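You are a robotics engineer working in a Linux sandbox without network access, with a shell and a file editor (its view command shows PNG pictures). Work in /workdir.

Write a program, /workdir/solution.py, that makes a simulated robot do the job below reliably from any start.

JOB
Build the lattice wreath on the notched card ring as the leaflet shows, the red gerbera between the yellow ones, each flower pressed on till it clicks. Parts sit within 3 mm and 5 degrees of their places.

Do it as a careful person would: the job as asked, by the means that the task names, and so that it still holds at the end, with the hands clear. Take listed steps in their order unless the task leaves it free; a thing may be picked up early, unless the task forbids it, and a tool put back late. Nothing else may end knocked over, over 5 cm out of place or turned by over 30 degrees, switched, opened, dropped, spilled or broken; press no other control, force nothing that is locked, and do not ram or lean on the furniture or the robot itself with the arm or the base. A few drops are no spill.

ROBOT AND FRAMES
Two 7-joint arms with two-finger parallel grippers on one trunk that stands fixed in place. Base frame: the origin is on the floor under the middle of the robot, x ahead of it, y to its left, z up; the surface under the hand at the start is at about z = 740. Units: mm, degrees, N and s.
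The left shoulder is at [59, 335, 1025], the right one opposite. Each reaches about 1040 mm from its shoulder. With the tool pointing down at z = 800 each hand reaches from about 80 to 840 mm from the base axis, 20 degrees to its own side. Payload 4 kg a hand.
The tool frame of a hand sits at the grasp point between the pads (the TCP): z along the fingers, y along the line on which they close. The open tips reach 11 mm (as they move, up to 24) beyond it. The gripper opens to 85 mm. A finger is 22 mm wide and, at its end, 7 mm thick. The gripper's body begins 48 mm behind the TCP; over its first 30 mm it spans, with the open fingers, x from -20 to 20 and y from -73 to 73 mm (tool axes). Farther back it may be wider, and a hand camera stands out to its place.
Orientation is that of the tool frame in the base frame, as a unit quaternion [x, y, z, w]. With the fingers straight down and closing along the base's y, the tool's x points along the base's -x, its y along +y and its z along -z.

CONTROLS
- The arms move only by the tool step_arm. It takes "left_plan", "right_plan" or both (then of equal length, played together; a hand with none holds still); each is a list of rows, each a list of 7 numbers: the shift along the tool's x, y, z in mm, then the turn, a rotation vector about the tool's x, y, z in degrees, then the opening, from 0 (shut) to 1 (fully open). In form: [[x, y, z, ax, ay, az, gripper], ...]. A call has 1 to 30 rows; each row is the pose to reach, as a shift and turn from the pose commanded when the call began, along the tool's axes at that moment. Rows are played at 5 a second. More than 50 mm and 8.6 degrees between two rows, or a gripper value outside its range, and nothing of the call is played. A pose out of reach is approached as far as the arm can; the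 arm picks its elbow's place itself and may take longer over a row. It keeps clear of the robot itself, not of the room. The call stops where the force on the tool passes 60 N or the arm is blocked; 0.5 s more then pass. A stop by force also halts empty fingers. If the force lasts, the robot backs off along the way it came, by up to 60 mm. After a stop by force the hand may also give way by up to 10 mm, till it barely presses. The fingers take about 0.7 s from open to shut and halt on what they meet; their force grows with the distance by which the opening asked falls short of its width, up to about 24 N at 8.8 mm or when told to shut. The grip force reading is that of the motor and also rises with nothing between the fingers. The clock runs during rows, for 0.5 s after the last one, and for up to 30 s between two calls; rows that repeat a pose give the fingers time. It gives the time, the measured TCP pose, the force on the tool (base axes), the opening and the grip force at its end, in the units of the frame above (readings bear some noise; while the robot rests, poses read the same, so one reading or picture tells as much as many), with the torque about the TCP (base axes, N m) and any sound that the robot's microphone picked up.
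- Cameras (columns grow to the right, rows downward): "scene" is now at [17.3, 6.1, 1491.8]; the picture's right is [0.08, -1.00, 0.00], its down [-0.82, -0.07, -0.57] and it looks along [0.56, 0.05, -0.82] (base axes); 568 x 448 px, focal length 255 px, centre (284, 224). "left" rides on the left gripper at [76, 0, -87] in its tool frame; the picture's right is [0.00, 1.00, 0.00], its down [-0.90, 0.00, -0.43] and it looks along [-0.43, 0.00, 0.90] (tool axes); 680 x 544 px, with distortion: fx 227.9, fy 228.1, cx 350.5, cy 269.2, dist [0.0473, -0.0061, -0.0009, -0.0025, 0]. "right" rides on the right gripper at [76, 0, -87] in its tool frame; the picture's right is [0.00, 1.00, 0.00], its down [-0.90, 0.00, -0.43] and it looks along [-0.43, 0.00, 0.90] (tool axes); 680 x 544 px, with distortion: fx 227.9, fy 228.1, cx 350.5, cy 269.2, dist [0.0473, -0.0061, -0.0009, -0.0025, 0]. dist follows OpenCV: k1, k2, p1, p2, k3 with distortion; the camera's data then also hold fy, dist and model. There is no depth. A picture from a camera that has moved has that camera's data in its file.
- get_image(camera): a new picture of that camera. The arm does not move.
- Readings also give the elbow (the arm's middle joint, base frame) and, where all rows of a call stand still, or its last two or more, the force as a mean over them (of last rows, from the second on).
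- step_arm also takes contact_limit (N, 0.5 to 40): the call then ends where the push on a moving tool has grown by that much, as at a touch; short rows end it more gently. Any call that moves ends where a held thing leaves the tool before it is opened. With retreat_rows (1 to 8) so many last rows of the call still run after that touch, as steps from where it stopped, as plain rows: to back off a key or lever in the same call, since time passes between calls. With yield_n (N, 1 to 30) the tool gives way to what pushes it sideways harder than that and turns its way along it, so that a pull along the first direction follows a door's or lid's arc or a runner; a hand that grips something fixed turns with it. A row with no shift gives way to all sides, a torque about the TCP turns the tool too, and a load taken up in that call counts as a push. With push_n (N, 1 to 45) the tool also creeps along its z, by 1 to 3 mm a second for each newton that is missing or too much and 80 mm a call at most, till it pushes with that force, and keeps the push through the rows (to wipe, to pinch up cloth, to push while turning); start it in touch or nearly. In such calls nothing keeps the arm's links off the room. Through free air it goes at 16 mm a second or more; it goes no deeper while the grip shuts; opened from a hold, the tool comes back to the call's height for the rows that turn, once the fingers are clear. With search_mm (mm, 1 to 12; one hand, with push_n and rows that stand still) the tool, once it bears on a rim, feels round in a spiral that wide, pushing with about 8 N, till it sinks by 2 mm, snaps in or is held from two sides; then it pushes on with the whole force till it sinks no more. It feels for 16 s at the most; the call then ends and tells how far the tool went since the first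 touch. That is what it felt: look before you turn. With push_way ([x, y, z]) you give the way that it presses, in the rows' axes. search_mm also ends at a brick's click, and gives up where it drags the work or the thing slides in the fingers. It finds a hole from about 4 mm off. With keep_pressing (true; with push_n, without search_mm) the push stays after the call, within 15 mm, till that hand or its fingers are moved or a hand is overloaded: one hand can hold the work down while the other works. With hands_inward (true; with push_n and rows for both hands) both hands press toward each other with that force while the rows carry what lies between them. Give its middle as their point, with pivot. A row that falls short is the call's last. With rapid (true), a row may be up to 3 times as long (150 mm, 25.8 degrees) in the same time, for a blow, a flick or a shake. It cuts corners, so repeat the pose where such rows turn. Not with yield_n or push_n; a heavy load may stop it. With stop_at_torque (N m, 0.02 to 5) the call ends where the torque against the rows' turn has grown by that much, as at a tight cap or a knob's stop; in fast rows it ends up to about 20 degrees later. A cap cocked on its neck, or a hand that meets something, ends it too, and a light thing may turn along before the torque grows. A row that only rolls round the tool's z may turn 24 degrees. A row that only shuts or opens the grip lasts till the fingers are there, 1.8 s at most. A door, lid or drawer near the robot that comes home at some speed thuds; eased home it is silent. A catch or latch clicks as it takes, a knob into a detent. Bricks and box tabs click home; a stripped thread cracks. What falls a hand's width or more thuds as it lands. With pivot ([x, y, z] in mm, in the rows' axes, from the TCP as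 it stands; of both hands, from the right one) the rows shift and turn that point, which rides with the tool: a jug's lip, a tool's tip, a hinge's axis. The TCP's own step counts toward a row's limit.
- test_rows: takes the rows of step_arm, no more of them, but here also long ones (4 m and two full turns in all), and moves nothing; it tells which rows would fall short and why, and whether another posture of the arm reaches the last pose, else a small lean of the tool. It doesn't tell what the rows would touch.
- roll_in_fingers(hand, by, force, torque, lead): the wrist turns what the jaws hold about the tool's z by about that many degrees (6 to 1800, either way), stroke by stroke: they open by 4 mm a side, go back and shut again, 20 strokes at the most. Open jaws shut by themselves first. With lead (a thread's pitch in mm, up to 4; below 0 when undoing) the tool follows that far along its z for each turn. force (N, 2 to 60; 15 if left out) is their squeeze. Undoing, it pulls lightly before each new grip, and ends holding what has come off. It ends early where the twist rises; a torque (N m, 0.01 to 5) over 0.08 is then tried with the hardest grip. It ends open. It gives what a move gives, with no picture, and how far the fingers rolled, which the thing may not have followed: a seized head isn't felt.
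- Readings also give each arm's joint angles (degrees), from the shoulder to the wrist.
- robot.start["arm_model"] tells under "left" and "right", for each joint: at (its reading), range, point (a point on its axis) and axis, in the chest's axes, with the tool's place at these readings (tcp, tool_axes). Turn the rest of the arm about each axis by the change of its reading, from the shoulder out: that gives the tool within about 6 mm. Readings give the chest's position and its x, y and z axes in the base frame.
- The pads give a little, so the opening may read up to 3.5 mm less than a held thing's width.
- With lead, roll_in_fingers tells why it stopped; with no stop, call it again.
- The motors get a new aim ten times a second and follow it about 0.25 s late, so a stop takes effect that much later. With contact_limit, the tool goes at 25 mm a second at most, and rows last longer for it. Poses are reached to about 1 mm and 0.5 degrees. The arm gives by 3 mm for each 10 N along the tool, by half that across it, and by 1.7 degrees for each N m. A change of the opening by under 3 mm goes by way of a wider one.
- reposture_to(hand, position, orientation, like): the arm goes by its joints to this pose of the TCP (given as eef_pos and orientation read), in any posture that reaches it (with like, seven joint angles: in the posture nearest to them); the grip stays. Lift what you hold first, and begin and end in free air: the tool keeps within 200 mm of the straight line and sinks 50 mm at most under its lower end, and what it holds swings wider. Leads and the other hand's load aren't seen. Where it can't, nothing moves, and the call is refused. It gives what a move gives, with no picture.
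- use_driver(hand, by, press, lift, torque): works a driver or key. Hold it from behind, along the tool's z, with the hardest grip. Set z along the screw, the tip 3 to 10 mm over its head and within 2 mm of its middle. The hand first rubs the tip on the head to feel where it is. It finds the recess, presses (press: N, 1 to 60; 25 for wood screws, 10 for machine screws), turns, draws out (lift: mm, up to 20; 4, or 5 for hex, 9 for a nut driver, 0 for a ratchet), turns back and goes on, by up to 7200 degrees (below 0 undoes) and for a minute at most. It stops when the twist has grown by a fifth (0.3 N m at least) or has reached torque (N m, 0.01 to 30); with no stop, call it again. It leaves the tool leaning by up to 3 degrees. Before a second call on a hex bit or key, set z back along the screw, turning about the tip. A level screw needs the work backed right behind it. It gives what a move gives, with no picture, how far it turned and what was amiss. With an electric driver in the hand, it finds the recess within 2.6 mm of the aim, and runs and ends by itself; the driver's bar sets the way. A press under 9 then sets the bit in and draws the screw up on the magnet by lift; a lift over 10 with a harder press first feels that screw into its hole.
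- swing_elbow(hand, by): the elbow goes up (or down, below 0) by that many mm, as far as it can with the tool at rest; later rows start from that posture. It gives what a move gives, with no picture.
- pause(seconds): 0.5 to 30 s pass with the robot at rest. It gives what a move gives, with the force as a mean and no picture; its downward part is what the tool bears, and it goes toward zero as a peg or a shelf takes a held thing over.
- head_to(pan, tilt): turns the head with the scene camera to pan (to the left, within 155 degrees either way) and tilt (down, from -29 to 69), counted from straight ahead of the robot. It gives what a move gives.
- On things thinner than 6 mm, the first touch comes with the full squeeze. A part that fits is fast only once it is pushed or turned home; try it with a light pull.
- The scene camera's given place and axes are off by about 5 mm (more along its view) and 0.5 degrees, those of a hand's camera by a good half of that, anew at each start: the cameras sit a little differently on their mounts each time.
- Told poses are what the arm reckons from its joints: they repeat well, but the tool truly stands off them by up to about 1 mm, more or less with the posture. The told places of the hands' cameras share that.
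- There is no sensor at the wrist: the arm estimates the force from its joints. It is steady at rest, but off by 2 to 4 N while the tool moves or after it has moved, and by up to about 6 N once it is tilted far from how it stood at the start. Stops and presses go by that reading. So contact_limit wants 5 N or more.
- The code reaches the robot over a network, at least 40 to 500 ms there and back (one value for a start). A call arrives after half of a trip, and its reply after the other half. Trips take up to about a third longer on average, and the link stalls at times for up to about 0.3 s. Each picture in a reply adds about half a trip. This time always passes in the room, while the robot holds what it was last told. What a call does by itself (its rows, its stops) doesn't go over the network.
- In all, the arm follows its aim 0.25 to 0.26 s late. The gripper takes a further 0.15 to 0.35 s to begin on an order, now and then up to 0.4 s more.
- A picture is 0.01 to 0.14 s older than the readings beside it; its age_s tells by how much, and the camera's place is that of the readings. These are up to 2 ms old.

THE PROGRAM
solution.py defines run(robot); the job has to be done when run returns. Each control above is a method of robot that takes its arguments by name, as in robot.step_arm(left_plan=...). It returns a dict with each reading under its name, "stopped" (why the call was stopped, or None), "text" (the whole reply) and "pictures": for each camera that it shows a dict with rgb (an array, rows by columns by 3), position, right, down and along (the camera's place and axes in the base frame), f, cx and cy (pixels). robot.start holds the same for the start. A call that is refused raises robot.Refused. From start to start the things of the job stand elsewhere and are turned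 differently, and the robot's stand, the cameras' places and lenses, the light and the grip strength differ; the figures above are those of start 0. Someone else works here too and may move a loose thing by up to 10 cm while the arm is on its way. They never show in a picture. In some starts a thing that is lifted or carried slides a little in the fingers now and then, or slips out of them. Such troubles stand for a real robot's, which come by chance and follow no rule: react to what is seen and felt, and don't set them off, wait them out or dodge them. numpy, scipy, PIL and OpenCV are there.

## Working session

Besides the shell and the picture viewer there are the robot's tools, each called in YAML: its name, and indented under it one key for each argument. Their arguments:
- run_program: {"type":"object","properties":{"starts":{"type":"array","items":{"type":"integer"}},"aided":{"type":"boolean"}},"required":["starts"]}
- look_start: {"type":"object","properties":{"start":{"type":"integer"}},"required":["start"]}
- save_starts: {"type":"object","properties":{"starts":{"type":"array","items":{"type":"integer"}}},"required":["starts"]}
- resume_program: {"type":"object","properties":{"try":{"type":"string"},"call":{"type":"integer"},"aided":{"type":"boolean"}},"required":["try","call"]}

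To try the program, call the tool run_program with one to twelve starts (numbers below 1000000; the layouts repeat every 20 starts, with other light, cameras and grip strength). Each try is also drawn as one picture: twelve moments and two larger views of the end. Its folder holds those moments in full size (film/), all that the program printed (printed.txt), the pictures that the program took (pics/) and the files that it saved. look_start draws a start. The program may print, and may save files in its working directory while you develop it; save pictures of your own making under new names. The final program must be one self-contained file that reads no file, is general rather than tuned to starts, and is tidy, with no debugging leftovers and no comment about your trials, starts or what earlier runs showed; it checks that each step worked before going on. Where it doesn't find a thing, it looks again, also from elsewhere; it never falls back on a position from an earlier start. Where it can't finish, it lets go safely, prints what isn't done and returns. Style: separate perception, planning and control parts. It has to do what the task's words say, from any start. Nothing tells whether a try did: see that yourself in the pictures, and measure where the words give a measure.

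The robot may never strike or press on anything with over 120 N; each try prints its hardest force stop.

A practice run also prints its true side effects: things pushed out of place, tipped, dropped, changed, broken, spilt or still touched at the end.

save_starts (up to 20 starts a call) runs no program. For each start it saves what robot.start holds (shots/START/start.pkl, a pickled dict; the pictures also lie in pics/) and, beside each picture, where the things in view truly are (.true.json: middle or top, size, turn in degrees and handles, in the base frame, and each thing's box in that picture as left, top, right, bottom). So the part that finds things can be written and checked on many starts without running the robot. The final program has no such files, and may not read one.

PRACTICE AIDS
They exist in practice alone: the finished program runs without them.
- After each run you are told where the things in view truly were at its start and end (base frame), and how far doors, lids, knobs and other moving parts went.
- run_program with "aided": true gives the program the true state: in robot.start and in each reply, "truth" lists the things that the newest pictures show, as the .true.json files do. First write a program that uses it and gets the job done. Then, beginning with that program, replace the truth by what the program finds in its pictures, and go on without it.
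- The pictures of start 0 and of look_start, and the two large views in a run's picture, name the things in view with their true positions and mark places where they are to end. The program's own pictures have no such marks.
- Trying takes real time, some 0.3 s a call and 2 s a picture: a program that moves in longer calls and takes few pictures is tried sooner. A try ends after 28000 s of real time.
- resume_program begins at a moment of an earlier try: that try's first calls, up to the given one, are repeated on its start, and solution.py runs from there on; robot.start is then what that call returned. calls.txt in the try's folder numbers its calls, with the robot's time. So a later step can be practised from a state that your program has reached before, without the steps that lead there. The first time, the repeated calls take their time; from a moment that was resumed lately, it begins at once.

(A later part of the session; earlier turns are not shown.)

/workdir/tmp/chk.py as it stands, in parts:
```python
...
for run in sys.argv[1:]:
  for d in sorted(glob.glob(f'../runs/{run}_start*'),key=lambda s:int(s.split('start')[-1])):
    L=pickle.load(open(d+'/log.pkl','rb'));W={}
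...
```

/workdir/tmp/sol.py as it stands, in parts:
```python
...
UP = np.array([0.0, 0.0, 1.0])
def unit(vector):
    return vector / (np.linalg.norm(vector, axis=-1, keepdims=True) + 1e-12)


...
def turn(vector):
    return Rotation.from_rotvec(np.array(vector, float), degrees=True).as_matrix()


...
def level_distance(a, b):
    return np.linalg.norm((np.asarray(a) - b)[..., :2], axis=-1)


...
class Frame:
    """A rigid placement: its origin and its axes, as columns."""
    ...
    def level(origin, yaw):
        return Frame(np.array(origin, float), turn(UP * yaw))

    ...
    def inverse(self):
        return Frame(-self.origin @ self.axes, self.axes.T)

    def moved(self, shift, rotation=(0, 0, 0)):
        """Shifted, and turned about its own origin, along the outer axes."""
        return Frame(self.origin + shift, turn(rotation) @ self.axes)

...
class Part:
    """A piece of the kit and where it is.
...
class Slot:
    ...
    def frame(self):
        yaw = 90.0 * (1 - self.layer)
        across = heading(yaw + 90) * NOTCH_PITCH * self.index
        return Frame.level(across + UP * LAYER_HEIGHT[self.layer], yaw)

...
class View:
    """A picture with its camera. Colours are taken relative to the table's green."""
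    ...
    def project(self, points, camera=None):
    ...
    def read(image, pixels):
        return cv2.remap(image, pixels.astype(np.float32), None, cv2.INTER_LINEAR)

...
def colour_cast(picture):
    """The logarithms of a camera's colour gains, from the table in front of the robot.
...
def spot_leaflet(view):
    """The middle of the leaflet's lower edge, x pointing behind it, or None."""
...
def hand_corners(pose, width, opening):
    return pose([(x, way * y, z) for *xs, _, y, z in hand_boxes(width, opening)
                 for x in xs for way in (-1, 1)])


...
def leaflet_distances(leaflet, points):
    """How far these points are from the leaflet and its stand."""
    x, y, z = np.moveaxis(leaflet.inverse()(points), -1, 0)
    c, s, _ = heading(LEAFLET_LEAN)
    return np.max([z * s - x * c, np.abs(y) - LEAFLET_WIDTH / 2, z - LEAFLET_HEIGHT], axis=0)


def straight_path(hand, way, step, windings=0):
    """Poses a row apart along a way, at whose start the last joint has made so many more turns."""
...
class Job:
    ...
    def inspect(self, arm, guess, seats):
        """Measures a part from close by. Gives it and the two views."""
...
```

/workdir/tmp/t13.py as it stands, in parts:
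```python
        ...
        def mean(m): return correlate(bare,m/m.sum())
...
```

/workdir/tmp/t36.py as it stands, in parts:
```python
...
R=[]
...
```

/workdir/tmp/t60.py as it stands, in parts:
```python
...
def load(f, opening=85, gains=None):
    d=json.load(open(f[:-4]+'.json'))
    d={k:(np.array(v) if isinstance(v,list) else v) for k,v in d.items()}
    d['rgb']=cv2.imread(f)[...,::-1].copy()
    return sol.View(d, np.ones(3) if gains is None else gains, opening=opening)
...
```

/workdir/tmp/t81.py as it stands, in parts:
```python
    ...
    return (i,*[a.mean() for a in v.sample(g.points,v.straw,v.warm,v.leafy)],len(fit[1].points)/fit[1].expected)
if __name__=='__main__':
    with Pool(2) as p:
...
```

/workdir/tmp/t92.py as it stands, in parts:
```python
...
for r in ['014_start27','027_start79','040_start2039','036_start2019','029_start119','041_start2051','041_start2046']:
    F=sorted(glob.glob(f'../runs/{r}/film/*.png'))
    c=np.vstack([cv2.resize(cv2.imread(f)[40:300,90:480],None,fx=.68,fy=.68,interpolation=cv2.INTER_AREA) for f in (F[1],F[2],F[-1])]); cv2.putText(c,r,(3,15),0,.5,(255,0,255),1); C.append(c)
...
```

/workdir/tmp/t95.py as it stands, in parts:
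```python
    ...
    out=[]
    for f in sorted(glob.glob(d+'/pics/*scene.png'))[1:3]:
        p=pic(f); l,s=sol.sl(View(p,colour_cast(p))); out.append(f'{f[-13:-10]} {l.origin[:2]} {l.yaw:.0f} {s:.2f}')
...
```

View /workdir/tmp/o.png

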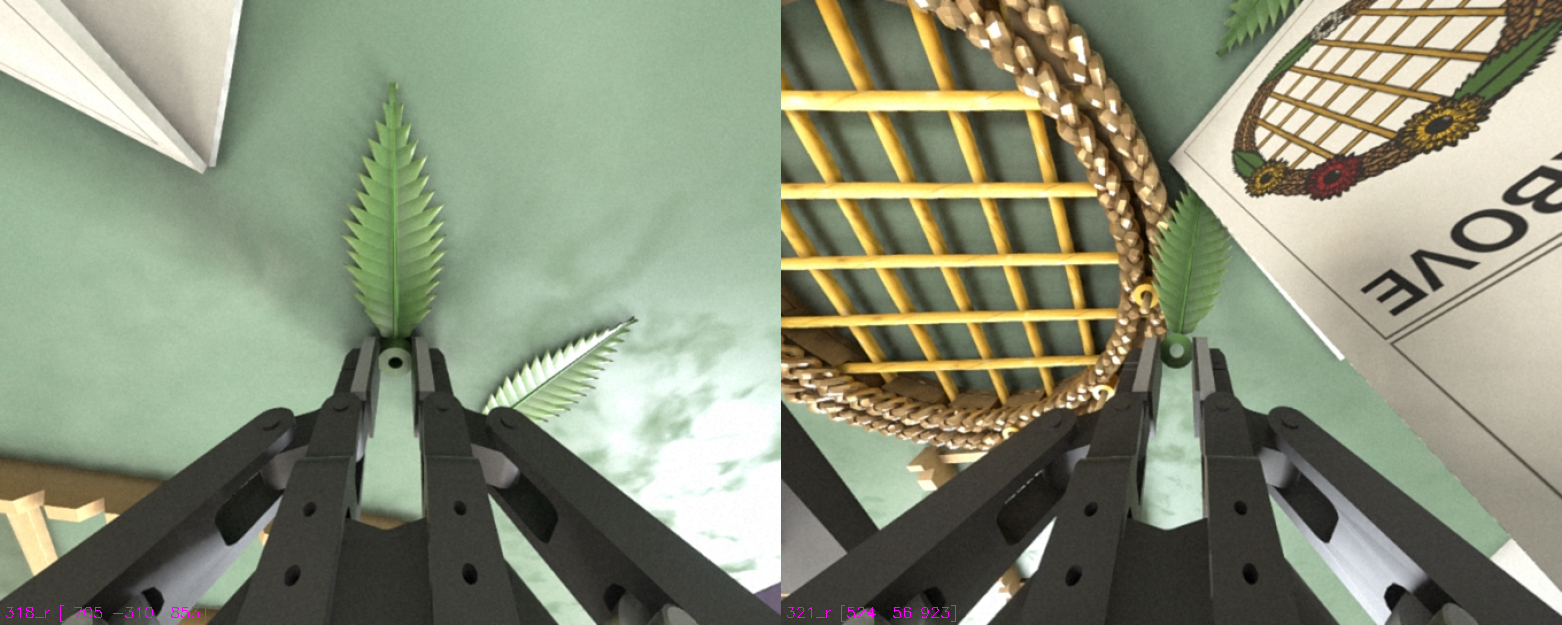

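```bash
cd /workdir; sed -n 1,253p src/a_model.py
```

```text
"""Builds the lattice wreath: two layers of sticks, the plait, four ferns, five flowers.

The file has five parts: the model of the kit and the robot, perception, planning,
control, and the job that ties them together. Units are mm, degrees and newtons.
"""
from dataclasses import dataclass, replace
from functools import cached_property
from itertools import chain, product

import cv2
import numpy as np
from scipy import ndimage
from scipy.optimize import least_squares, minimize
from scipy.spatial.transform import Rotation

# ======================================================================================
# Model: the kit, the robot and a little geometry
# ======================================================================================

TABLE = 740.0                       # each arm's heights are shifted so that this holds
TABLE_TINT = np.array([-0.11, 0.0, -0.2])       # logarithms of its red, green, blue over green

RING_OUTER, RING_INNER, RING_HEIGHT = 144.0, 116.0, 20.0
NOTCH_PITCH, NOTCH_WIDTH, NOTCH_PLAY = 38.0, 8.3, 1.5
STICK_LENGTH = {"short": 226.0, "long": 264.0}
STICK_RADIUS = 3.5
LAYER_HEIGHT = (8.5, 15.5)          # of the sticks' axes, in the deep and shallow notches

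PEG_CIRCLE, PEG_HEIGHT = 130.0, 53.0
PEG_ANGLES = (-8.5, -45.0, -81.5, 116.5, 153.5)
PLAIT_WIDTH, PLAIT_HEIGHT, EYELET_HEIGHT = 33.0, 14.0, 15.0
COLLAR_RADIUS, HOLE_RADIUS, COLLAR_HEIGHT = 8.0, 3.4, 9.0
LEAF_STATIONS = (8, 15, 25, 35, 45, 55, 65, 75, 85, 95, 101)    # from the collar's middle
LEAF_HALF_WIDTHS = (1.5, 7, 13, 16, 17, 16.5, 14, 10, 6, 2, 0)
LEAF_WIDTH, LEAF_HEIGHT = 36.0, 3.0
LEAF_MIDDLE = np.array([46.0, 0.0, 2.0])
FLOWER_RADIUS = {"yellow": 27.5, "red": 27.5, "white": 22.0}
HUB_RADIUS, HUB_HEIGHT, PETAL_HEIGHT, FLOWER_HEIGHT = 9.0, 11.0, 19.2, 24.0
FLOWER_SEAT = 43.0
LEAFLET_WIDTH, LEAFLET_HEIGHT, LEAFLET_LEAN = 420.0, 250.0, 35.0

# What the leaflet shows, by peg: the fern's turn from the outward direction, the flower.
FERN_TURNS = {0: 100.3, 2: -100.3, 3: -100.3, 4: 100.3}
FLOWER_COLOURS = {0: "yellow", 1: "red", 2: "yellow", 3: "white", 4: "white"}

SIDE = {"left": 1.0, "right": -1.0}
SHOULDER = np.array([59.0, 335.0, 1025.0])
UPPER_ARM, FOREARM = 421.0, 314.5
ARM_FOLDED = 285.0                  # how near to the shoulder the wrist gets
ARM_SPAN = 722.0                    # and how far from it
WRIST_TO_TCP, FULL_OPENING = 310.0, 85.0
TOOL_DOWN = np.diag([-1.0, 1.0, -1.0])
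CAMERA_PLACE = np.array([76.2, 0.0, -86.8])
CAMERA_AXES = np.array([[0, 1, 0], [-0.90278, 0, -0.4301], [-0.4301, 0, 0.90278]]).T
UP = np.array([0.0, 0.0, 1.0])


def unit(vector):
    return vector / (np.linalg.norm(vector, axis=-1, keepdims=True) + 1e-12)


def heading(angle):
    """The level unit vector(s) at this angle from the x axis."""
    angle = np.radians(angle)
    return np.stack([np.cos(angle), np.sin(angle), np.zeros_like(angle)], axis=-1)


def angle_of(vector):
    return float(np.degrees(np.arctan2(vector[1], vector[0])))


def wrap(angle, period=360.0):
    return (angle + period / 2) % period - period / 2


def turn(vector):
    return Rotation.from_rotvec(np.array(vector, float), degrees=True).as_matrix()


def turn_vector(matrix):
    return Rotation.from_matrix(matrix).as_rotvec(degrees=True)


def swing(a, b):
    """The shortest turn, as a vector, that takes the direction a to b."""
    axis = np.cross(a, b)
    return unit(axis) * np.degrees(np.arctan2(np.linalg.norm(axis), a @ b))


def at_height(point, height):
    """The point above or below this one that lies so high over the table."""
    return np.array([point[0], point[1], TABLE + height])


def level_distance(a, b):
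    return np.linalg.norm((np.asarray(a) - b)[..., :2], axis=-1)


def segment_distance(points, a, b):
    """Distance of points from the segment a-b, seen from above."""
    span, offset = (b - a)[:2], (points - a)[..., :2]
    share = np.clip(offset @ span / (span @ span + 1e-9), 0, 1)
    return np.linalg.norm(offset - share[..., None] * span, axis=-1)


def tip_reach(opening):
    """How far the finger tips stand beyond the TCP at this opening."""
    return np.sqrt(57.15 ** 2 - (opening / 2 - 5.5) ** 2) - 32.9


@dataclass
class Frame:
    """A rigid placement: its origin and its axes, as columns."""
    origin: np.ndarray
    axes: np.ndarray

    @staticmethod
    def level(origin, yaw):
        return Frame(np.array(origin, float), turn(UP * yaw))

    def __call__(self, points):
        return np.asarray(points, float) @ self.axes.T + self.origin

    def __matmul__(self, other):
        return Frame(self(other.origin), self.axes @ other.axes)

    def inverse(self):
        return Frame(-self.origin @ self.axes, self.axes.T)

    def moved(self, shift, rotation=(0, 0, 0)):
        """Shifted, and turned about its own origin, along the outer axes."""
        return Frame(self.origin + shift, turn(rotation) @ self.axes)

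    def turned_about(self, pivot, rotation):
        return Frame(pivot + turn(rotation) @ (self.origin - pivot), turn(rotation) @ self.axes)

    @property
    def yaw(self):
        return angle_of(self.axes[:, 0])

    @property
    def tilt(self):
        return float(np.degrees(np.arccos(np.clip(self.axes[2, 2], -1, 1))))


@dataclass(eq=False)
class Part:
    """A piece of the kit and where it is.

    A stick's frame is at its middle, x along it. A fern's is under its collar, x towards
    the leaf's tip. A flower's is under its hub, and the plait's under its middle.
    """
    kind: str                       # short, long, stick (either), fern, plait, or a colour
    frame: Frame
    length: float = 0.0             # of a stick, as far as it was seen
    doubtful: bool = False          # it may be something else, or not lie quite like this

    @property
    def place(self):
        return self.frame.origin

    @property
    def family(self):
        return family_of(self.kind)

    @property
    def ends(self):
        if self.kind == "fern":
            return self.frame([[0, 0, 0], [LEAF_STATIONS[-1], 0, 0]])
        return self.frame([[-self.length / 2, 0, 0], [self.length / 2, 0, 0]])

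    @property
    def middle(self):
        return self.ends.mean(axis=0)

    @property
    def outline(self):
        """Points on its edges."""
        circle = heading(np.arange(0, 360, 15.0))
        if self.family == "stick":
            return np.linspace(*self.ends, 60) + UP * STICK_RADIUS
        if self.family == "plait":
            points = [circle * (PEG_CIRCLE + PLAIT_WIDTH / 2)]
        elif self.family == "flower":
            rim = circle * FLOWER_RADIUS[self.kind]
            points = [circle * HUB_RADIUS, rim + UP * HUB_HEIGHT, rim + UP * FLOWER_HEIGHT]
        else:
            collar = circle * COLLAR_RADIUS
            edge = np.c_[LEAF_STATIONS, LEAF_HALF_WIDTHS, np.full(len(LEAF_STATIONS), LEAF_HEIGHT)]
            points = [collar, collar + UP * COLLAR_HEIGHT, edge, edge * [1, -1, 1]]
        return self.frame(np.vstack(points))

    def is_at(self, other):
        """Whether the two are sightings of the same thing."""
        if self.family != other.family:
            return False
        if self.family != "stick":
            return level_distance(self.middle, other.middle) < 28
        apart = min(segment_distance(self.place, *other.ends),
                    segment_distance(other.place, *self.ends))
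        return apart < 12 and abs(wrap(self.frame.yaw - other.frame.yaw, 180)) < 8


def family_of(kind):
    return "stick" if kind in STICK_LENGTH else "flower" if kind in FLOWER_RADIUS else kind


@dataclass(frozen=True)
class Slot:
    """A pair of notches. Layer 0 runs along the ring's y, layer 1 along its x."""
    layer: int
    index: int

    @property
    def kind(self):
        return "short" if abs(self.index) == 2 else "long"

    @property
    def frame(self):
        yaw = 90.0 * (1 - self.layer)
        across = heading(yaw + 90) * NOTCH_PITCH * self.index
        return Frame.level(across + UP * LAYER_HEIGHT[self.layer], yaw)

    @property
    def free_span(self):
        """Half of the length over which the stick is clear of the ring."""
        return float(np.sqrt(RING_INNER ** 2 - (NOTCH_PITCH * self.index) ** 2))


SLOTS = [Slot(layer, index) for layer in (0, 1) for index in (0, -1, 1, -2, 2)]
PEGS = heading(np.array(PEG_ANGLES)) * PEG_CIRCLE


def fern_seat(peg):
    return Frame.level(PEGS[peg] + UP * (RING_HEIGHT + PLAIT_HEIGHT),
                       PEG_ANGLES[peg] + FERN_TURNS[peg])


def flower_seat(peg):
    """Turned so that the hand's camera is over the lattice."""
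    return Frame.level(PEGS[peg] + UP * FLOWER_SEAT, PEG_ANGLES[peg] + 180)


def stick_between(a, b, whole):
    along = unit(b - a)
    across = unit(np.cross(UP, along))
    length = float(np.linalg.norm(b - a))
    kind = next((name for name, full in STICK_LENGTH.items()
                 if abs(full - length) < 13 and (whole or name == "long")), "stick")
    axes = np.column_stack([along, across, np.cross(along, across)])
    return Part(kind, Frame((a + b) / 2, axes), length)
```

```bash
cd /workdir/tmp; cat > t96.py <<'E'
import pickle; from pc import *; from sol import *
np.set_printoptions(suppress=True,precision=1)
d='../runs/043_start2051'; L=pickle.load(open(d+'/log.pkl','rb'))
E={e['n']:e for e in L}
cast=colour_cast(pic(d+'/pics/000_right.png'))
def V(k,n): e=E[n]; return View(pic(f'{d}/pics/{k:03d}_right.png'),cast,e['mount'],e['he'],e['w'])
leaf=Frame.level([695.2,-39.4,740],-4)
I=[]
for k,n in((312,272),(314,274),(318,278),(296,257)):
    v=V(k,n); im=cv2.imread(f'{d}/pics/{k:03d}_right.png')
    for s in(-1,1):
      for h in range(0,251,10):
        p=leaf([h*np.tan(np.radians(35)),s*210,h])
        if v.camera.inverse()(p)[2]>20: cv2.circle(im,tuple(int(x) for x in v.project(p[None])[0]),2,(0,0,255),-1)
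    I.append(im)
cv2.imwrite('o.png',np.vstack([np.hstack(I[:2]),np.hstack(I[2:])])[::1])
a=Frame(*E[278]['aim']).moved(UP*25); b=Frame(*E[281]['aim']); held=Part('fern',Frame(*E[281]['held'][1]))
up=lambda p:p.moved(UP*(848-p.origin[2]))
P=straight_path('right',[a,up(a),up(b),b],5.)
print('hand',leaflet_distances(leaf,[hand_corners(p,16,16) for p in P]).min())
for t in(0,5,10,15,22,30):
    h=Part('fern',held.frame@Frame(np.zeros(3),turn([0,t,0])))
    print(t,leaflet_distances(leaf,[p(h.outline) for p in P]).min())
print([p.origin for p in straight_path('right',[a,up(a),up(b),b],35.)])
E
python3 t96.py; cd ..; grep -h "lower fern" runs/0{28,29,31,33,34,35,38,39,40,43}_*/printed.txt 2>/dev/null | awk '{print $NF}' | sort -n | uniq -c | tr '\n' ' '; echo; grep -h "picked fern" runs/0{28,29,31,33,34,35,38,39,40,43}_*/printed.txt 2>/dev/null| awk '{print $NF}' | sort -n | uniq -c | tr '\n' ' '
```

```text
hand 48.83121427361502
0 19.635427131067612
5 16.507956235220007
10 12.606788577845478
15 11.125863302717658
22 7.96318001572871
30 5.523269400590429
[array([ 635.6, -341.5,  819.3]), array([ 635.6, -341.5,  848. ]), array([ 624.9, -309.4,  848. ]), array([ 614.2, -277.3,  848. ]), array([ 603.5, -245.2,  848. ]), array([ 592.8, -213.1,  848. ]), array([ 582.1, -181. ,  848. ]), array([ 571.4, -148.9,  848. ]), array([ 560.7, -116.8,  848. ]), array([550. , -84.7, 848. ]), array([539.3, -52.6, 848. ]), array([528.6, -20.5, 848. ]), array([528.6, -20.5, 836.4])]
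    261 0      18 1      10 2       7 3       3 4       1 5       1 9       1 15       1 22       1 76       1 163       1 170 
    290 0       2 1       3 2       1 5       3 6       2 7       2 8       1 9       3 10       1 11       2 13       1 18       2 177       1 179 
```

View /workdir/tmp/o.png

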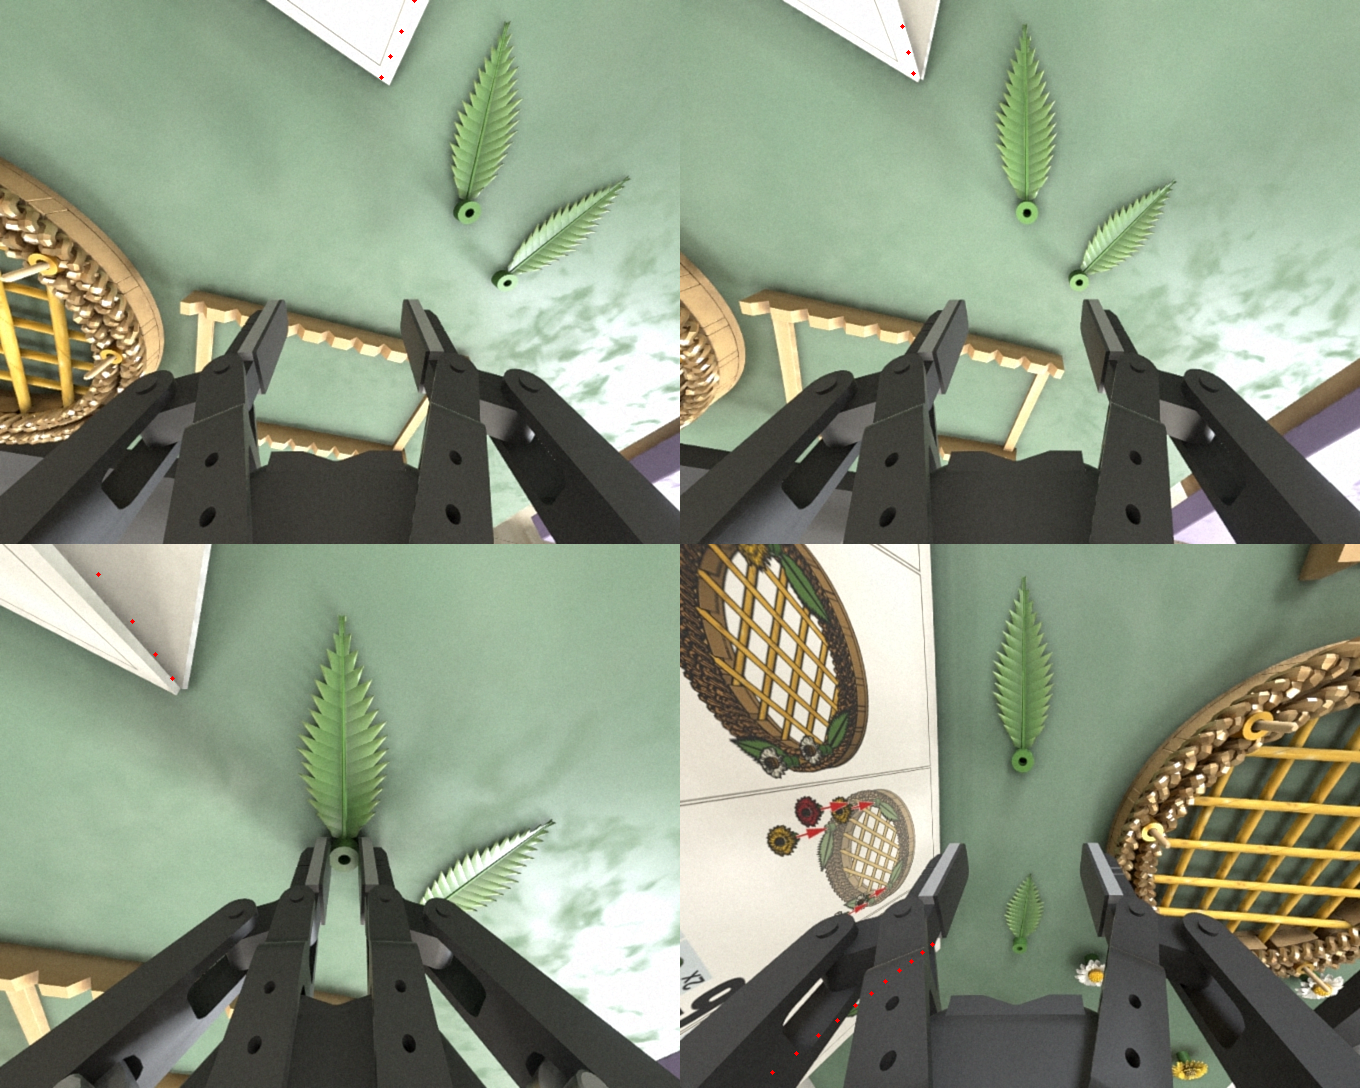

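```bash
cd /workdir/tmp; cat > t97.py <<'E'
exec(open('t96.py').read().split("leaf=Frame")[0])
import inspect; print([n for n,_ in inspect.getmembers(View) if n[0]!='_'])
obs={(312,272):[(389,84),(428,0)],(314,274):[(240,80),(215,0)],(318,278):[(177,151),(31,0)]}
N=[];C=[];R=[]
for (k,n),px in obs.items():
    v=V(k,n); r=v.rays(np.array(px,float)); N.append(unit(np.cross(*r))); C.append(v.camera.origin); R.append(r[0])
    print(k,'corner on table',v.camera.origin+r[0]*(740-v.camera.origin[2])/r[0][2])
u,s,vt=np.linalg.svd(np.array(N)); e=vt[-1]*np.sign(vt[-1][2]); print(s,e*100,'lean',np.degrees(np.arccos(e[2])))
# head view: top corners
p=pic(d+'/pics/005_scene.png'); v=View(p,colour_cast(p))
for px in ([(277,190),(382,205)],[(284,107),(405,122)]):
    r=v.rays(np.array(px,float))
    for h in (0,220,240,260,280,290):
        q=v.camera.origin+r*((740+h-v.camera.origin[2])/r[:,2])[:,None]; print(h,q.mean(0),np.linalg.norm(q[0]-q[1]).round())
E
python3 t97.py
```

```text
['bare', 'bright', 'clear', 'footprint', 'greener', 'leafy', 'mounted', 'project', 'read', 'relative', 'rich', 'sample', 'smooth', 'straw', 'table_colour', 'warm', 'woven']Traceback (most recent call last):
  File "/workdir/tmp/t97.py", line 6, in <module>
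    v=V(k,n); r=v.rays(np.array(px,float)); N.append(unit(np.cross(*r))); C.append(v.camera.origin); R.append(r[0])
                ^^^^^^
AttributeError: 'View' object has no attribute 'rays'
```

```bash
cd /workdir; sed -n 1,240p src/b_view.py | grep -n "def \|class " ; grep -n "def project" -A14 src/b_view.py; cd tmp; cat > rays.py <<'E'
from sol import *
def rays(v,px):
    out=[]
    for p in px:
        r=least_squares(lambda a:v.project(v.camera([[a[0]*100,a[1]*100,100]]))[0]-p,[0,0]).x
        out.append(unit(v.camera.axes@[*r,1]))
    return np.array(out)
View.rays=rays
E
sed -i 's/^import inspect.*/import rays/' t97.py; python3 t97.py
```

```text
5:def blur(image, sigma):
9:def ramp(values, low, high):
13:def correlate(image, kernel):
18:def band(inner, outer, scale, extent=None):
28:def row_peaks(scores):
36:def descend(cost, starts, stride, precision):
45:class Grid:
48:    def __init__(self, frame, half_x, half_y, scale):
55:    def within(self, reach):
59:    def peak(self, score):
67:    def peaks(self, score, least, apart):
74:class View:
77:    def __init__(self, picture, cast, mount=np.zeros(6), height_error=0.0, opening=None):
88:    def mounted(self, mount):
92:    def project(self, points, camera=None):
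105:    def read(image, pixels):
108:    def sample(self, points, *images):
114:    def footprint(self, height, scale):
122:    def clear(self):
142:    def smooth(self):
146:    def table_colour(self):
154:    def relative(self):
159:    def warm(self):
164:    def rich(self):
169:    def bright(self):
173:    def straw(self):
180:    def greener(self):
186:    def leafy(self):
192:    def woven(self):
201:    def bare(self):
206:def colour_cast(picture):
222:def triangulate(views, points):
230:def resting_point(view, point, height):
235:def seen_at(view, point, height):
92:    def project(self, points, camera=None):
93-        camera = camera or self.camera
94-        local = (points - camera.origin) @ camera.axes
95-        depth = np.maximum(local[..., 2], 1e-3)
96-        x, y = np.clip(local[..., 0] / depth, -2, 2), np.clip(local[..., 1] / depth, -2, 2)
97-        k1, k2, p1, p2, k3 = self.distortion
98-        r2 = x * x + y * y
99-        gain = 1 + r2 * (k1 + r2 * (k2 + r2 * k3))
100-        bent = [x * gain + 2 * p1 * x * y + p2 * (r2 + 2 * x * x),
101-                y * gain + 2 * p2 * x * y + p1 * (r2 + 2 * y * y)]
102-        return np.stack(bent, axis=-1) * self.focal + self.middle
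103-
104-    @staticmethod
105-    def read(image, pixels):
106-        return cv2.remap(image, pixels.astype(np.float32), None, cv2.INTER_LINEAR)
312 corner on table [ 679.6 -254.4  740. ]
314 corner on table [ 679.1 -252.6  740. ]
318 corner on table [ 675.4 -250.9  740. ]
[1.5 0.8 0. ] [49.5 -2.  86.9] lean 29.67394962749444
0 [691.6 -51.2 740. ] 420.0
220 [494.3 -32.5 960. ] 297.0
240 [476.4 -30.8 980. ] 286.0
260 [ 458.5  -29.1 1000. ] 275.0
280 [ 440.5  -27.4 1020. ] 264.0
290 [ 431.6  -26.5 1030. ] 258.0
0 [1293.3  -85.7  740. ] 645.0
220 [920.1 -56.9 960. ] 456.0
240 [886.2 -54.3 980. ] 439.0
260 [ 852.3  -51.6 1000. ] 422.0
280 [ 818.3  -49.  1020. ] 405.0
290 [ 801.4  -47.7 1030. ] 396.0
```

```bash
cd /workdir/tmp; ls ../runs/043_start2051/film; cat > leaf.py <<'E'
"""Shift (mm, degrees) of the leaflet between the program's last head picture and the film's last one."""
import sys,glob; from pc import *; from sol import *
from multiprocessing import Pool
def one(d):
    try:
        p=pic(sorted(glob.glob(d+'/pics/*scene.png'))[-1]); q=dict(p); im=cv2.imread(sorted(glob.glob(d+'/film/*.png'))[-1])[...,::-1].copy()
        assert im.shape==p['rgb'].shape,(im.shape)
        q['rgb']=im; a,b=(spot_leaflet(View(x,colour_cast(x))) for x in (p,q))
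        return (round(float(level_distance(a.origin,b.origin))),round(b.yaw-a.yaw)) if a and b else (999,f'{bool(a)} {bool(b)}')
    except Exception as e: return 999,repr(e)[:40]
if __name__=='__main__':
  with Pool(4) as P:
    for run in sys.argv[1:]:
        D=sorted(glob.glob(f'../runs/{run}_start*'))
        if not D: continue
        X=dict(zip([d.split('start')[-1] for d in D],P.map(one,D)))
        print(run,len(X),'median %d mm'%np.median([v[0] for v in X.values()]),{k:v for k,v in X.items() if v[0]>5 or abs(v[1])>2})
E
nproc; time python3 leaf.py 020 027 028 029 032 036 040 041 042 043
```

```text
00_0s.png
01_28s.png
02_85s.png
03_121s.png
04_170s.png
05_237s.png
06_370s.png
07_513s.png
08_638s.png
09_755s.png
10_939s.png
11_1064s.png
2
020 12 median 999 mm {'60': (999, 'AssertionError((400, 640, 3))'), '61': (999, 'AssertionError((400, 640, 3))'), '62': (999, 'AssertionError((400, 640, 3))'), '63': (999, 'AssertionError((400, 640, 3))'), '64': (999, 'AssertionError((400, 640, 3))'), '65': (999, 'AssertionError((400, 640, 3))'), '66': (999, 'AssertionError((400, 640, 3))'), '67': (999, 'AssertionError((400, 640, 3))'), '68': (999, 'AssertionError((400, 640, 3))'), '69': (999, 'AssertionError((400, 640, 3))'), '70': (999, 'AssertionError((400, 640, 3))'), '71': (999, 'AssertionError((400, 640, 3))')}
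027 12 median 999 mm {'72': (999, 'AssertionError((400, 640, 3))'), '73': (999, 'AssertionError((400, 640, 3))'), '74': (999, 'AssertionError((400, 640, 3))'), '75': (999, 'AssertionError((400, 640, 3))'), '76': (999, 'AssertionError((400, 640, 3))'), '77': (999, 'AssertionError((400, 640, 3))'), '78': (999, 'AssertionError((400, 640, 3))'), '79': (999, 'AssertionError((400, 640, 3))'), '80': (999, 'AssertionError((400, 640, 3))'), '81': (999, 'AssertionError((400, 640, 3))'), '82': (999, 'AssertionError((400, 640, 3))'), '83': (999, 'AssertionError((400, 640, 3))')}
028 12 median 999 mm {'104': (999, 'AssertionError((400, 640, 3))'), '105': (999, 'AssertionError((400, 640, 3))'), '106': (999, 'AssertionError((400, 640, 3))'), '107': (999, 'AssertionError((400, 640, 3))'), '108': (999, 'AssertionError((400, 640, 3))'), '109': (999, 'AssertionError((400, 640, 3))'), '110': (999, 'AssertionError((400, 640, 3))'), '111': (999, 'AssertionError((400, 640, 3))'), '112': (999, 'AssertionError((400, 640, 3))'), '113': (999, 'AssertionError((400, 640, 3))'), '114': (999, 'AssertionError((400, 640, 3))'), '115': (999, 'AssertionError((400, 640, 3))')}
029 12 median 999 mm {'116': (999, 'AssertionError((400, 640, 3))'), '117': (999, 'AssertionError((400, 640, 3))'), '118': (999, 'AssertionError((400, 640, 3))'), '119': (999, 'AssertionError((400, 640, 3))'), '120': (999, 'AssertionError((400, 640, 3))'), '121': (999, 'AssertionError((400, 640, 3))'), '122': (999, 'AssertionError((400, 640, 3))'), '123': (999, 'AssertionError((400, 640, 3))'), '124': (999, 'AssertionError((400, 640, 3))'), '125': (999, 'AssertionError((400, 640, 3))'), '127': (999, 'AssertionError((400, 640, 3))'), '128': (999, 'AssertionError((400, 640, 3))')}
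032 12 median 999 mm {'84': (999, 'AssertionError((400, 640, 3))'), '85': (999, 'AssertionError((400, 640, 3))'), '86': (999, 'AssertionError((400, 640, 3))'), '87': (999, 'AssertionError((400, 640, 3))'), '88': (999, 'AssertionError((400, 640, 3))'), '89': (999, 'AssertionError((400, 640, 3))'), '90': (999, 'AssertionError((400, 640, 3))'), '91': (999, 'AssertionError((400, 640, 3))'), '92': (999, 'AssertionError((400, 640, 3))'), '93': (999, 'AssertionError((400, 640, 3))'), '94': (999, 'AssertionError((400, 640, 3))'), '95': (999, 'AssertionError((400, 640, 3))')}
036 10 median 999 mm {'2016': (999, 'AssertionError((400, 640, 3))'), '2017': (999, 'AssertionError((400, 640, 3))'), '2018': (999, 'AssertionError((400, 640, 3))'), '2019': (999, 'AssertionError((400, 640, 3))'), '2020': (999, 'AssertionError((400, 640, 3))'), '2021': (999, 'AssertionError((400, 640, 3))'), '2022': (999, 'AssertionError((400, 640, 3))'), '2023': (999, 'AssertionError((400, 640, 3))'), '2024': (999, 'AssertionError((400, 640, 3))'), '2025': (999, 'AssertionError((400, 640, 3))')}
040 6 median 999 mm {'2002': (999, 'AssertionError((400, 640, 3))'), '2032': (999, 'AssertionError((400, 640, 3))'), '2035': (999, 'AssertionError((400, 640, 3))'), '2036': (999, 'AssertionError((400, 640, 3))'), '2037': (999, 'AssertionError((400, 640, 3))'), '2039': (999, 'AssertionError((400, 640, 3))')}
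041 12 median 999 mm {'2040': (999, 'AssertionError((400, 640, 3))'), '2041': (999, 'AssertionError((400, 640, 3))'), '2042': (999, 'AssertionError((400, 640, 3))'), '2043': (999, 'AssertionError((400, 640, 3))'), '2044': (999, 'AssertionError((400, 640, 3))'), '2045': (999, 'AssertionError((400, 640, 3))'), '2046': (999, 'AssertionError((400, 640, 3))'), '2047': (999, 'AssertionError((400, 640, 3))'), '2048': (999, 'AssertionError((400, 640, 3))'), '2049': (999, 'AssertionError((400, 640, 3))'), '2050': (999, 'AssertionError((400, 640, 3))'), '2051': (999, 'AssertionError((400, 640, 3))')}
042 12 median 999 mm {'2052': (999, 'AssertionError((400, 640, 3))'), '2053': (999, 'AssertionError((400, 640, 3))'), '2054': (999, 'AssertionError((400, 640, 3))'), '2055': (999, 'AssertionError((400, 640, 3))'), '2056': (999, 'AssertionError((400, 640, 3))'), '2057': (999, 'AssertionError((400, 640, 3))'), '2058': (999, 'AssertionError((400, 640, 3))'), '2059': (999, 'AssertionError((400, 640, 3))'), '2060': (999, 'AssertionError((400, 640, 3))'), '2061': (999, 'AssertionError((400, 640, 3))'), '2062': (999, 'AssertionError((400, 640, 3))'), '2063': (999, 'AssertionError((400, 640, 3))')}
043 7 median 999 mm {'2041': (999, 'AssertionError((400, 640, 3))'), '2042': (999, 'AssertionError((400, 640, 3))'), '2051': (999, 'AssertionError((400, 640, 3))'), '2052': (999, 'AssertionError((400, 640, 3))'), '2058': (999, 'AssertionError((400, 640, 3))'), '2059': (999, 'AssertionError((400, 640, 3))'), '2061': (999, 'AssertionError((400, 640, 3))')}
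real	0m1.476s
user	0m2.276s
sys	0m0.251s
```

```bash
cd /workdir/tmp; python3 - <<'E'
s=open('leaf.py').read()
s=s.replace("        assert im.shape==p['rgb'].shape,(im.shape)\n","        c=np.flatnonzero(im[60:].max(axis=(0,2))>0); im=cv2.resize(im[:,c[0]:c[-1]+1],p['rgb'].shape[1::-1],interpolation=cv2.INTER_CUBIC)\n")
s=s.replace("{k:v for k,v in X.items() if v[0]>5 or abs(v[1])>2})","str({k:v for k,v in X.items() if v[0]>5 or abs(v[1])>2})[:200])")
open('leaf.py','w').write(s)
E
time python3 leaf.py 020 027 028 029 032 036 040 041 042 043
```

```text
020 12 median 1 mm {}
027 12 median 1 mm {}
028 12 median 1 mm {'105': (8, 2)}
029 12 median 2 mm {}
032 12 median 1 mm {'90': (27, 4)}
036 10 median 1 mm {}
040 6 median 1 mm {}
041 12 median 2 mm {'2051': (6, 2)}
042 12 median 1 mm {'2061': (299, -12)}
043 7 median 1 mm {'2051': (246, -24)}
real	0m31.965s
user	1m0.544s
sys	0m1.009s
```

```bash
cd /workdir/tmp; python3 leaf.py 014 015 025 026 030 031 033 034 035 037 038 039; python3 - <<'E'
import glob; from pc import *; from sol import *
for d in ('032_start90','028_start105','041_start2051'):
    d='../runs/'+d; p=pic(sorted(glob.glob(d+'/pics/*scene.png'))[-1]); o=[]
    for f in [None]+sorted(glob.glob(d+'/film/*.png'))[1:]:
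        q=dict(p)
        if f:
            im=cv2.imread(f)[...,::-1].copy(); c=np.flatnonzero(im[60:].max(axis=(0,2))>0); q['rgb']=cv2.resize(im[:,c[0]:c[-1]+1],p['rgb'].shape[1::-1],interpolation=cv2.INTER_CUBIC)
        l=spot_leaflet(View(q,colour_cast(q))); o.append(f"{f and f.split('_')[-1][:-4]}:{l and (l.origin[:2].round().astype(int).tolist(),round(l.yaw))}")
    print(d,' '.join(o))
E
```

```text
014 12 median 1 mm {'25': (9, 4)}
015 12 median 1 mm {'38': (25, -4)}
025 10 median 1 mm {}
026 12 median 1 mm {}
030 10 median 1 mm {'130': (26, 4), '131': (7, -2), '137': (6, 0)}
031 4 median 1 mm {}
033 8 median 1 mm {'1043': (6, 0), '1047': (62, 0)}
034 8 median 1 mm {'1050': (24, 4)}
035 8 median 1 mm {}
037 8 median 0 mm {}
039 8 median 1 mm {}
../runs/032_start90 None:([737, 63], 0) 16s:([739, 63], 0) 56s:([721, 87], -10) 83s:([737, 62], 0) 107s:([737, 62], 0) 150s:([737, 63], 0) 189s:([300, -129], 0) 261s:None 324s:([737, 63], 0) 405s:None 558s:None 616s:([764, 64], 4)
../runs/028_start105 None:([726, 44], -4) 15s:([724, 42], -4) 54s:([675, 95], -30) 81s:([725, 45], -4) 119s:([725, 44], -4) 151s:([724, 42], -4) 213s:([724, 42], -4) 265s:([725, 42], -4) 369s:([716, 39], 0) 457s:([725, 35], -2) 601s:([725, 34], -2) 644s:([727, 36], -2)
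../runs/041_start2051 None:([695, -39], -4) 27s:([694, -46], -2) 55s:([694, -40], -4) 95s:([694, -46], -2) 120s:([695, -43], -2) 169s:([695, -40], -4) 211s:([696, -38], -2) 293s:([691, -38], -4) 365s:([695, -43], -2) 503s:([694, -46], -2) 589s:([696, -36], -2) 662s:([695, -46], -2)
```

View /workdir/runs/032_start90/film.png

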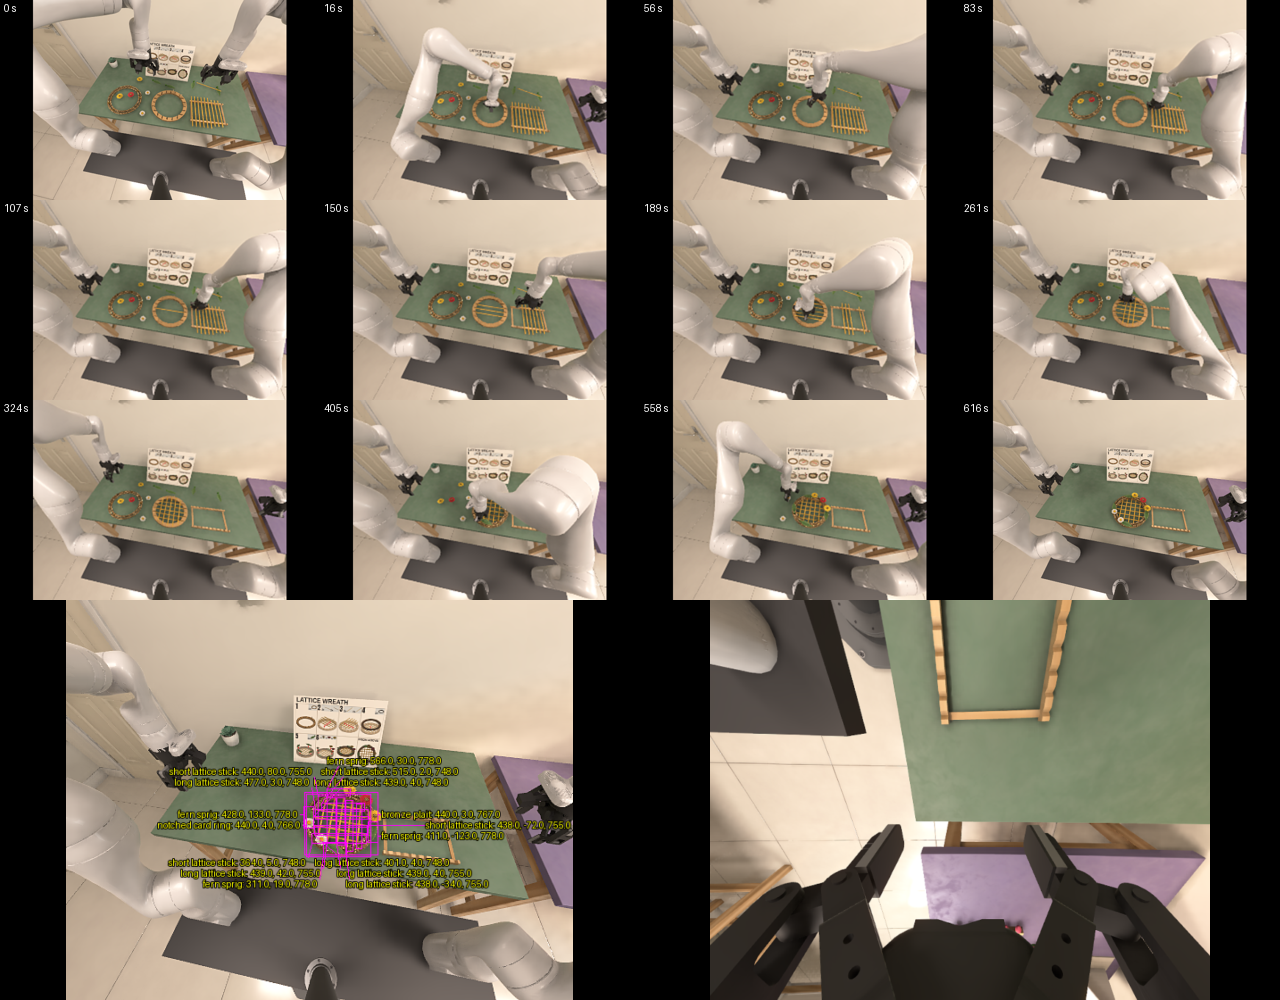

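```bash
cd /workdir/tmp; cat > t98.py <<'E'
import glob,pickle,sol; from pc import *; from sol import *
DB={}
for run in '028 029 030 033 034 035 037 039 040 043'.split():
  for d in sorted(glob.glob(f'../runs/{run}_start*')):
    try: L=pickle.load(open(d+'/log.pkl','rb'))
    except Exception: continue
    p=pic(sorted(glob.glob(d+'/pics/*scene.png'))[-1]); leaf=spot_leaflet(View(p,colour_cast(p)))
    if not leaf: print(d,'none'); continue
    DB[d]=(leaf.origin,leaf.yaw); o=[]
    for lean in (35,30):
        sol.LEAFLET_LEAN=lean
        o.append(min((leaflet_distances(leaf,hand_corners(Frame(*e['aim']),e['w'],e['w'])).min().round(),e['where'][-1]) for e in L))
    if o[1][0]<3: print(d[8:],o)
pickle.dump(DB,open('leafdb.pkl','wb')); print(len(DB))
E
python3 t98.py | sed 's/np.float64//g'; sed -n 335,408p ../src/e_plan.py
```

```text
028_start105 [((10.0), 'inspect'), ((1.0), 'inspect')]
028_start110 [((11.0), 'fetch_for_peg'), ((2.0), 'inspect')]
029_start117 [((11.0), 'fetch_for_peg'), ((-1.0), 'fetch_for_peg')]
030_start130 [((-23.0), 'inspect'), ((-34.0), 'inspect')]
030_start136 [((14.0), 'inspect'), ((-5.0), 'inspect')]
033_start1047 [((-50.0), 'inspect'), ((-63.0), 'inspect')]
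034_start1045 [((8.0), 'inspect'), ((-0.0), 'inspect')]
034_start1050 [((-20.0), 'inspect'), ((-31.0), 'inspect')]
035_start86 [((11.0), 'fetch_for_peg'), ((1.0), 'fetch_for_peg')]
043_start2058 [((10.0), 'fetch_for_peg'), ((0.0), 'fetch_for_peg')]
87
    if fern.frame.tilt < 90:
        return holds
    yaw = fern.frame.yaw + 180
    leaning = Hold(fern.frame([-8, 0, COLLAR_HEIGHT - 2]), yaw, leant_up(yaw, MOST_GRIP_LEAN),
                   2 * COLLAR_RADIUS, FERN_OPENING, spare=1.0, makeshift=True)
    return [leaning] + [replace(hold, cost=hold.cost + 300) for hold in holds]


def flower_holds(flower):
    """By the rim. A tipped flower is taken across its level diameter, facing the hand's
    camera; if it is tipped far, the hand leans that way too, to have more room to turn."""
    normal, radius = flower.frame.axes[:, 2], FLOWER_RADIUS[flower.kind]
    lean = np.clip(flower.frame.tilt - 50, 0, MOST_GRIP_LEAN)
    holds = []
    for yaw, shift, tighter in product(np.arange(0, 360, 15.0), (0, -6, 6), (0, 7)):
        roll, away, up = abs(normal @ heading(yaw + 90)), normal @ heading(yaw), leant_up(yaw, lean)
        tips = flower.frame(UP * PETAL_HEIGHT) + heading(yaw) * shift - up * (14 + roll * radius)
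        if roll < 0.45 and away < (0.6 if lean == 0 else 0.05):
            holds.append(Hold(tips, yaw, up, 2 * radius, 2 * radius + 16 - tighter, spare=13.0,
                              cost=150 * roll + 10 * abs(shift) + 6 * tighter,
                              makeshift=flower.frame.tilt > 1))
    return holds


HOLDS = {"stick": stick_holds, "fern": fern_holds, "flower": flower_holds}


def finger_clutter(view, pose, hold):
    """How much of the room for the open fingers and their knuckles isn't over bare table."""
    def share(across, depth):
        points = [[[x, y, depth] for x in range(-14, 15, 2)] for y in (*across, *-across)]
        bare, clear = view.sample(pose(points), view.bare, view.clear)
        return float((clear - bare).mean())

    tip = tip_reach(hold.width)
    return (share(np.arange(hold.width / 2 + 3, hold.opening / 2 + 11), tip - 4)
            + 0.3 * share(hold.opening / 2 + np.arange(15.0, 40, 3), tip - 45))


def grasp_for(hand, hold, view, lean=0.0, may_roll=True):
    """The tool's pose for a hold. It leans toward the robot by the given angle, and further
    if its reach needs it. The view, if any, shows what is in the way of the fingers."""
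    first = tool_pose(hold.tips + hold.up * tip_reach(hold.width), hold.yaw, swing(UP, hold.up))
    first = first.turned_about(hold.tips, [0, -lean, 0])
    poses = [within_reach(hand, first, hold.tips, first.axes[:, 1])]
    if may_roll:
        poses.append(within_reach(hand, first, hold.tips))
    costs = [strain(hand, pose) + 300 * abs(pose.axes[:, 1] @ hold.up) for pose in poses]
    pose = poses[int(np.argmin(costs))]
    pitch, roll, steepness = np.abs(pose.axes[2])
    dip = 9 * pitch + (hold.width / 2 + 7) * roll
    rise = max(0, TABLE + 0.3 + dip - hold.tips[2]) / steepness
    pose = drawn_back(pose, rise)
    clutter = finger_clutter(view, pose, hold) if view else 0
    return Grasp(hold, pose, hold.cost + min(costs) + 200 * clutter
                 + 40 * max(0, rise - hold.spare - 4) + 0.02 * abs(twist(hand, pose) - 100))


def plan_grasp(hand, part, seats, obstacles, view=None):
    """The easiest grasp for taking a stick, fern or flower to one of these seats, if any.

    The hand leans toward the robot where the leaflet is near or the seats are far.
    """
    best = None
    for hold in sorted(HOLDS[part.family](part), key=lambda hold: hold.cost):
        if best and best.cost < hold.cost:
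            break
        for lean in (0, 8, 16):
            grasp = grasp_for(hand, hold, view, lean)
            overlap = obstacles.overlap(grasp.pose, hold.width, hold.opening)
            grasp.raised = min(overlap, hold.spare)
            grasp.pose = drawn_back(grasp.pose, grasp.raised)
            crowding = obstacles.crowding(grasp.pose, hold.opening)
            grasp.cost += (crowding + 5 * overlap + 150 * np.sqrt(max(0, overlap - hold.spare - 1))
```

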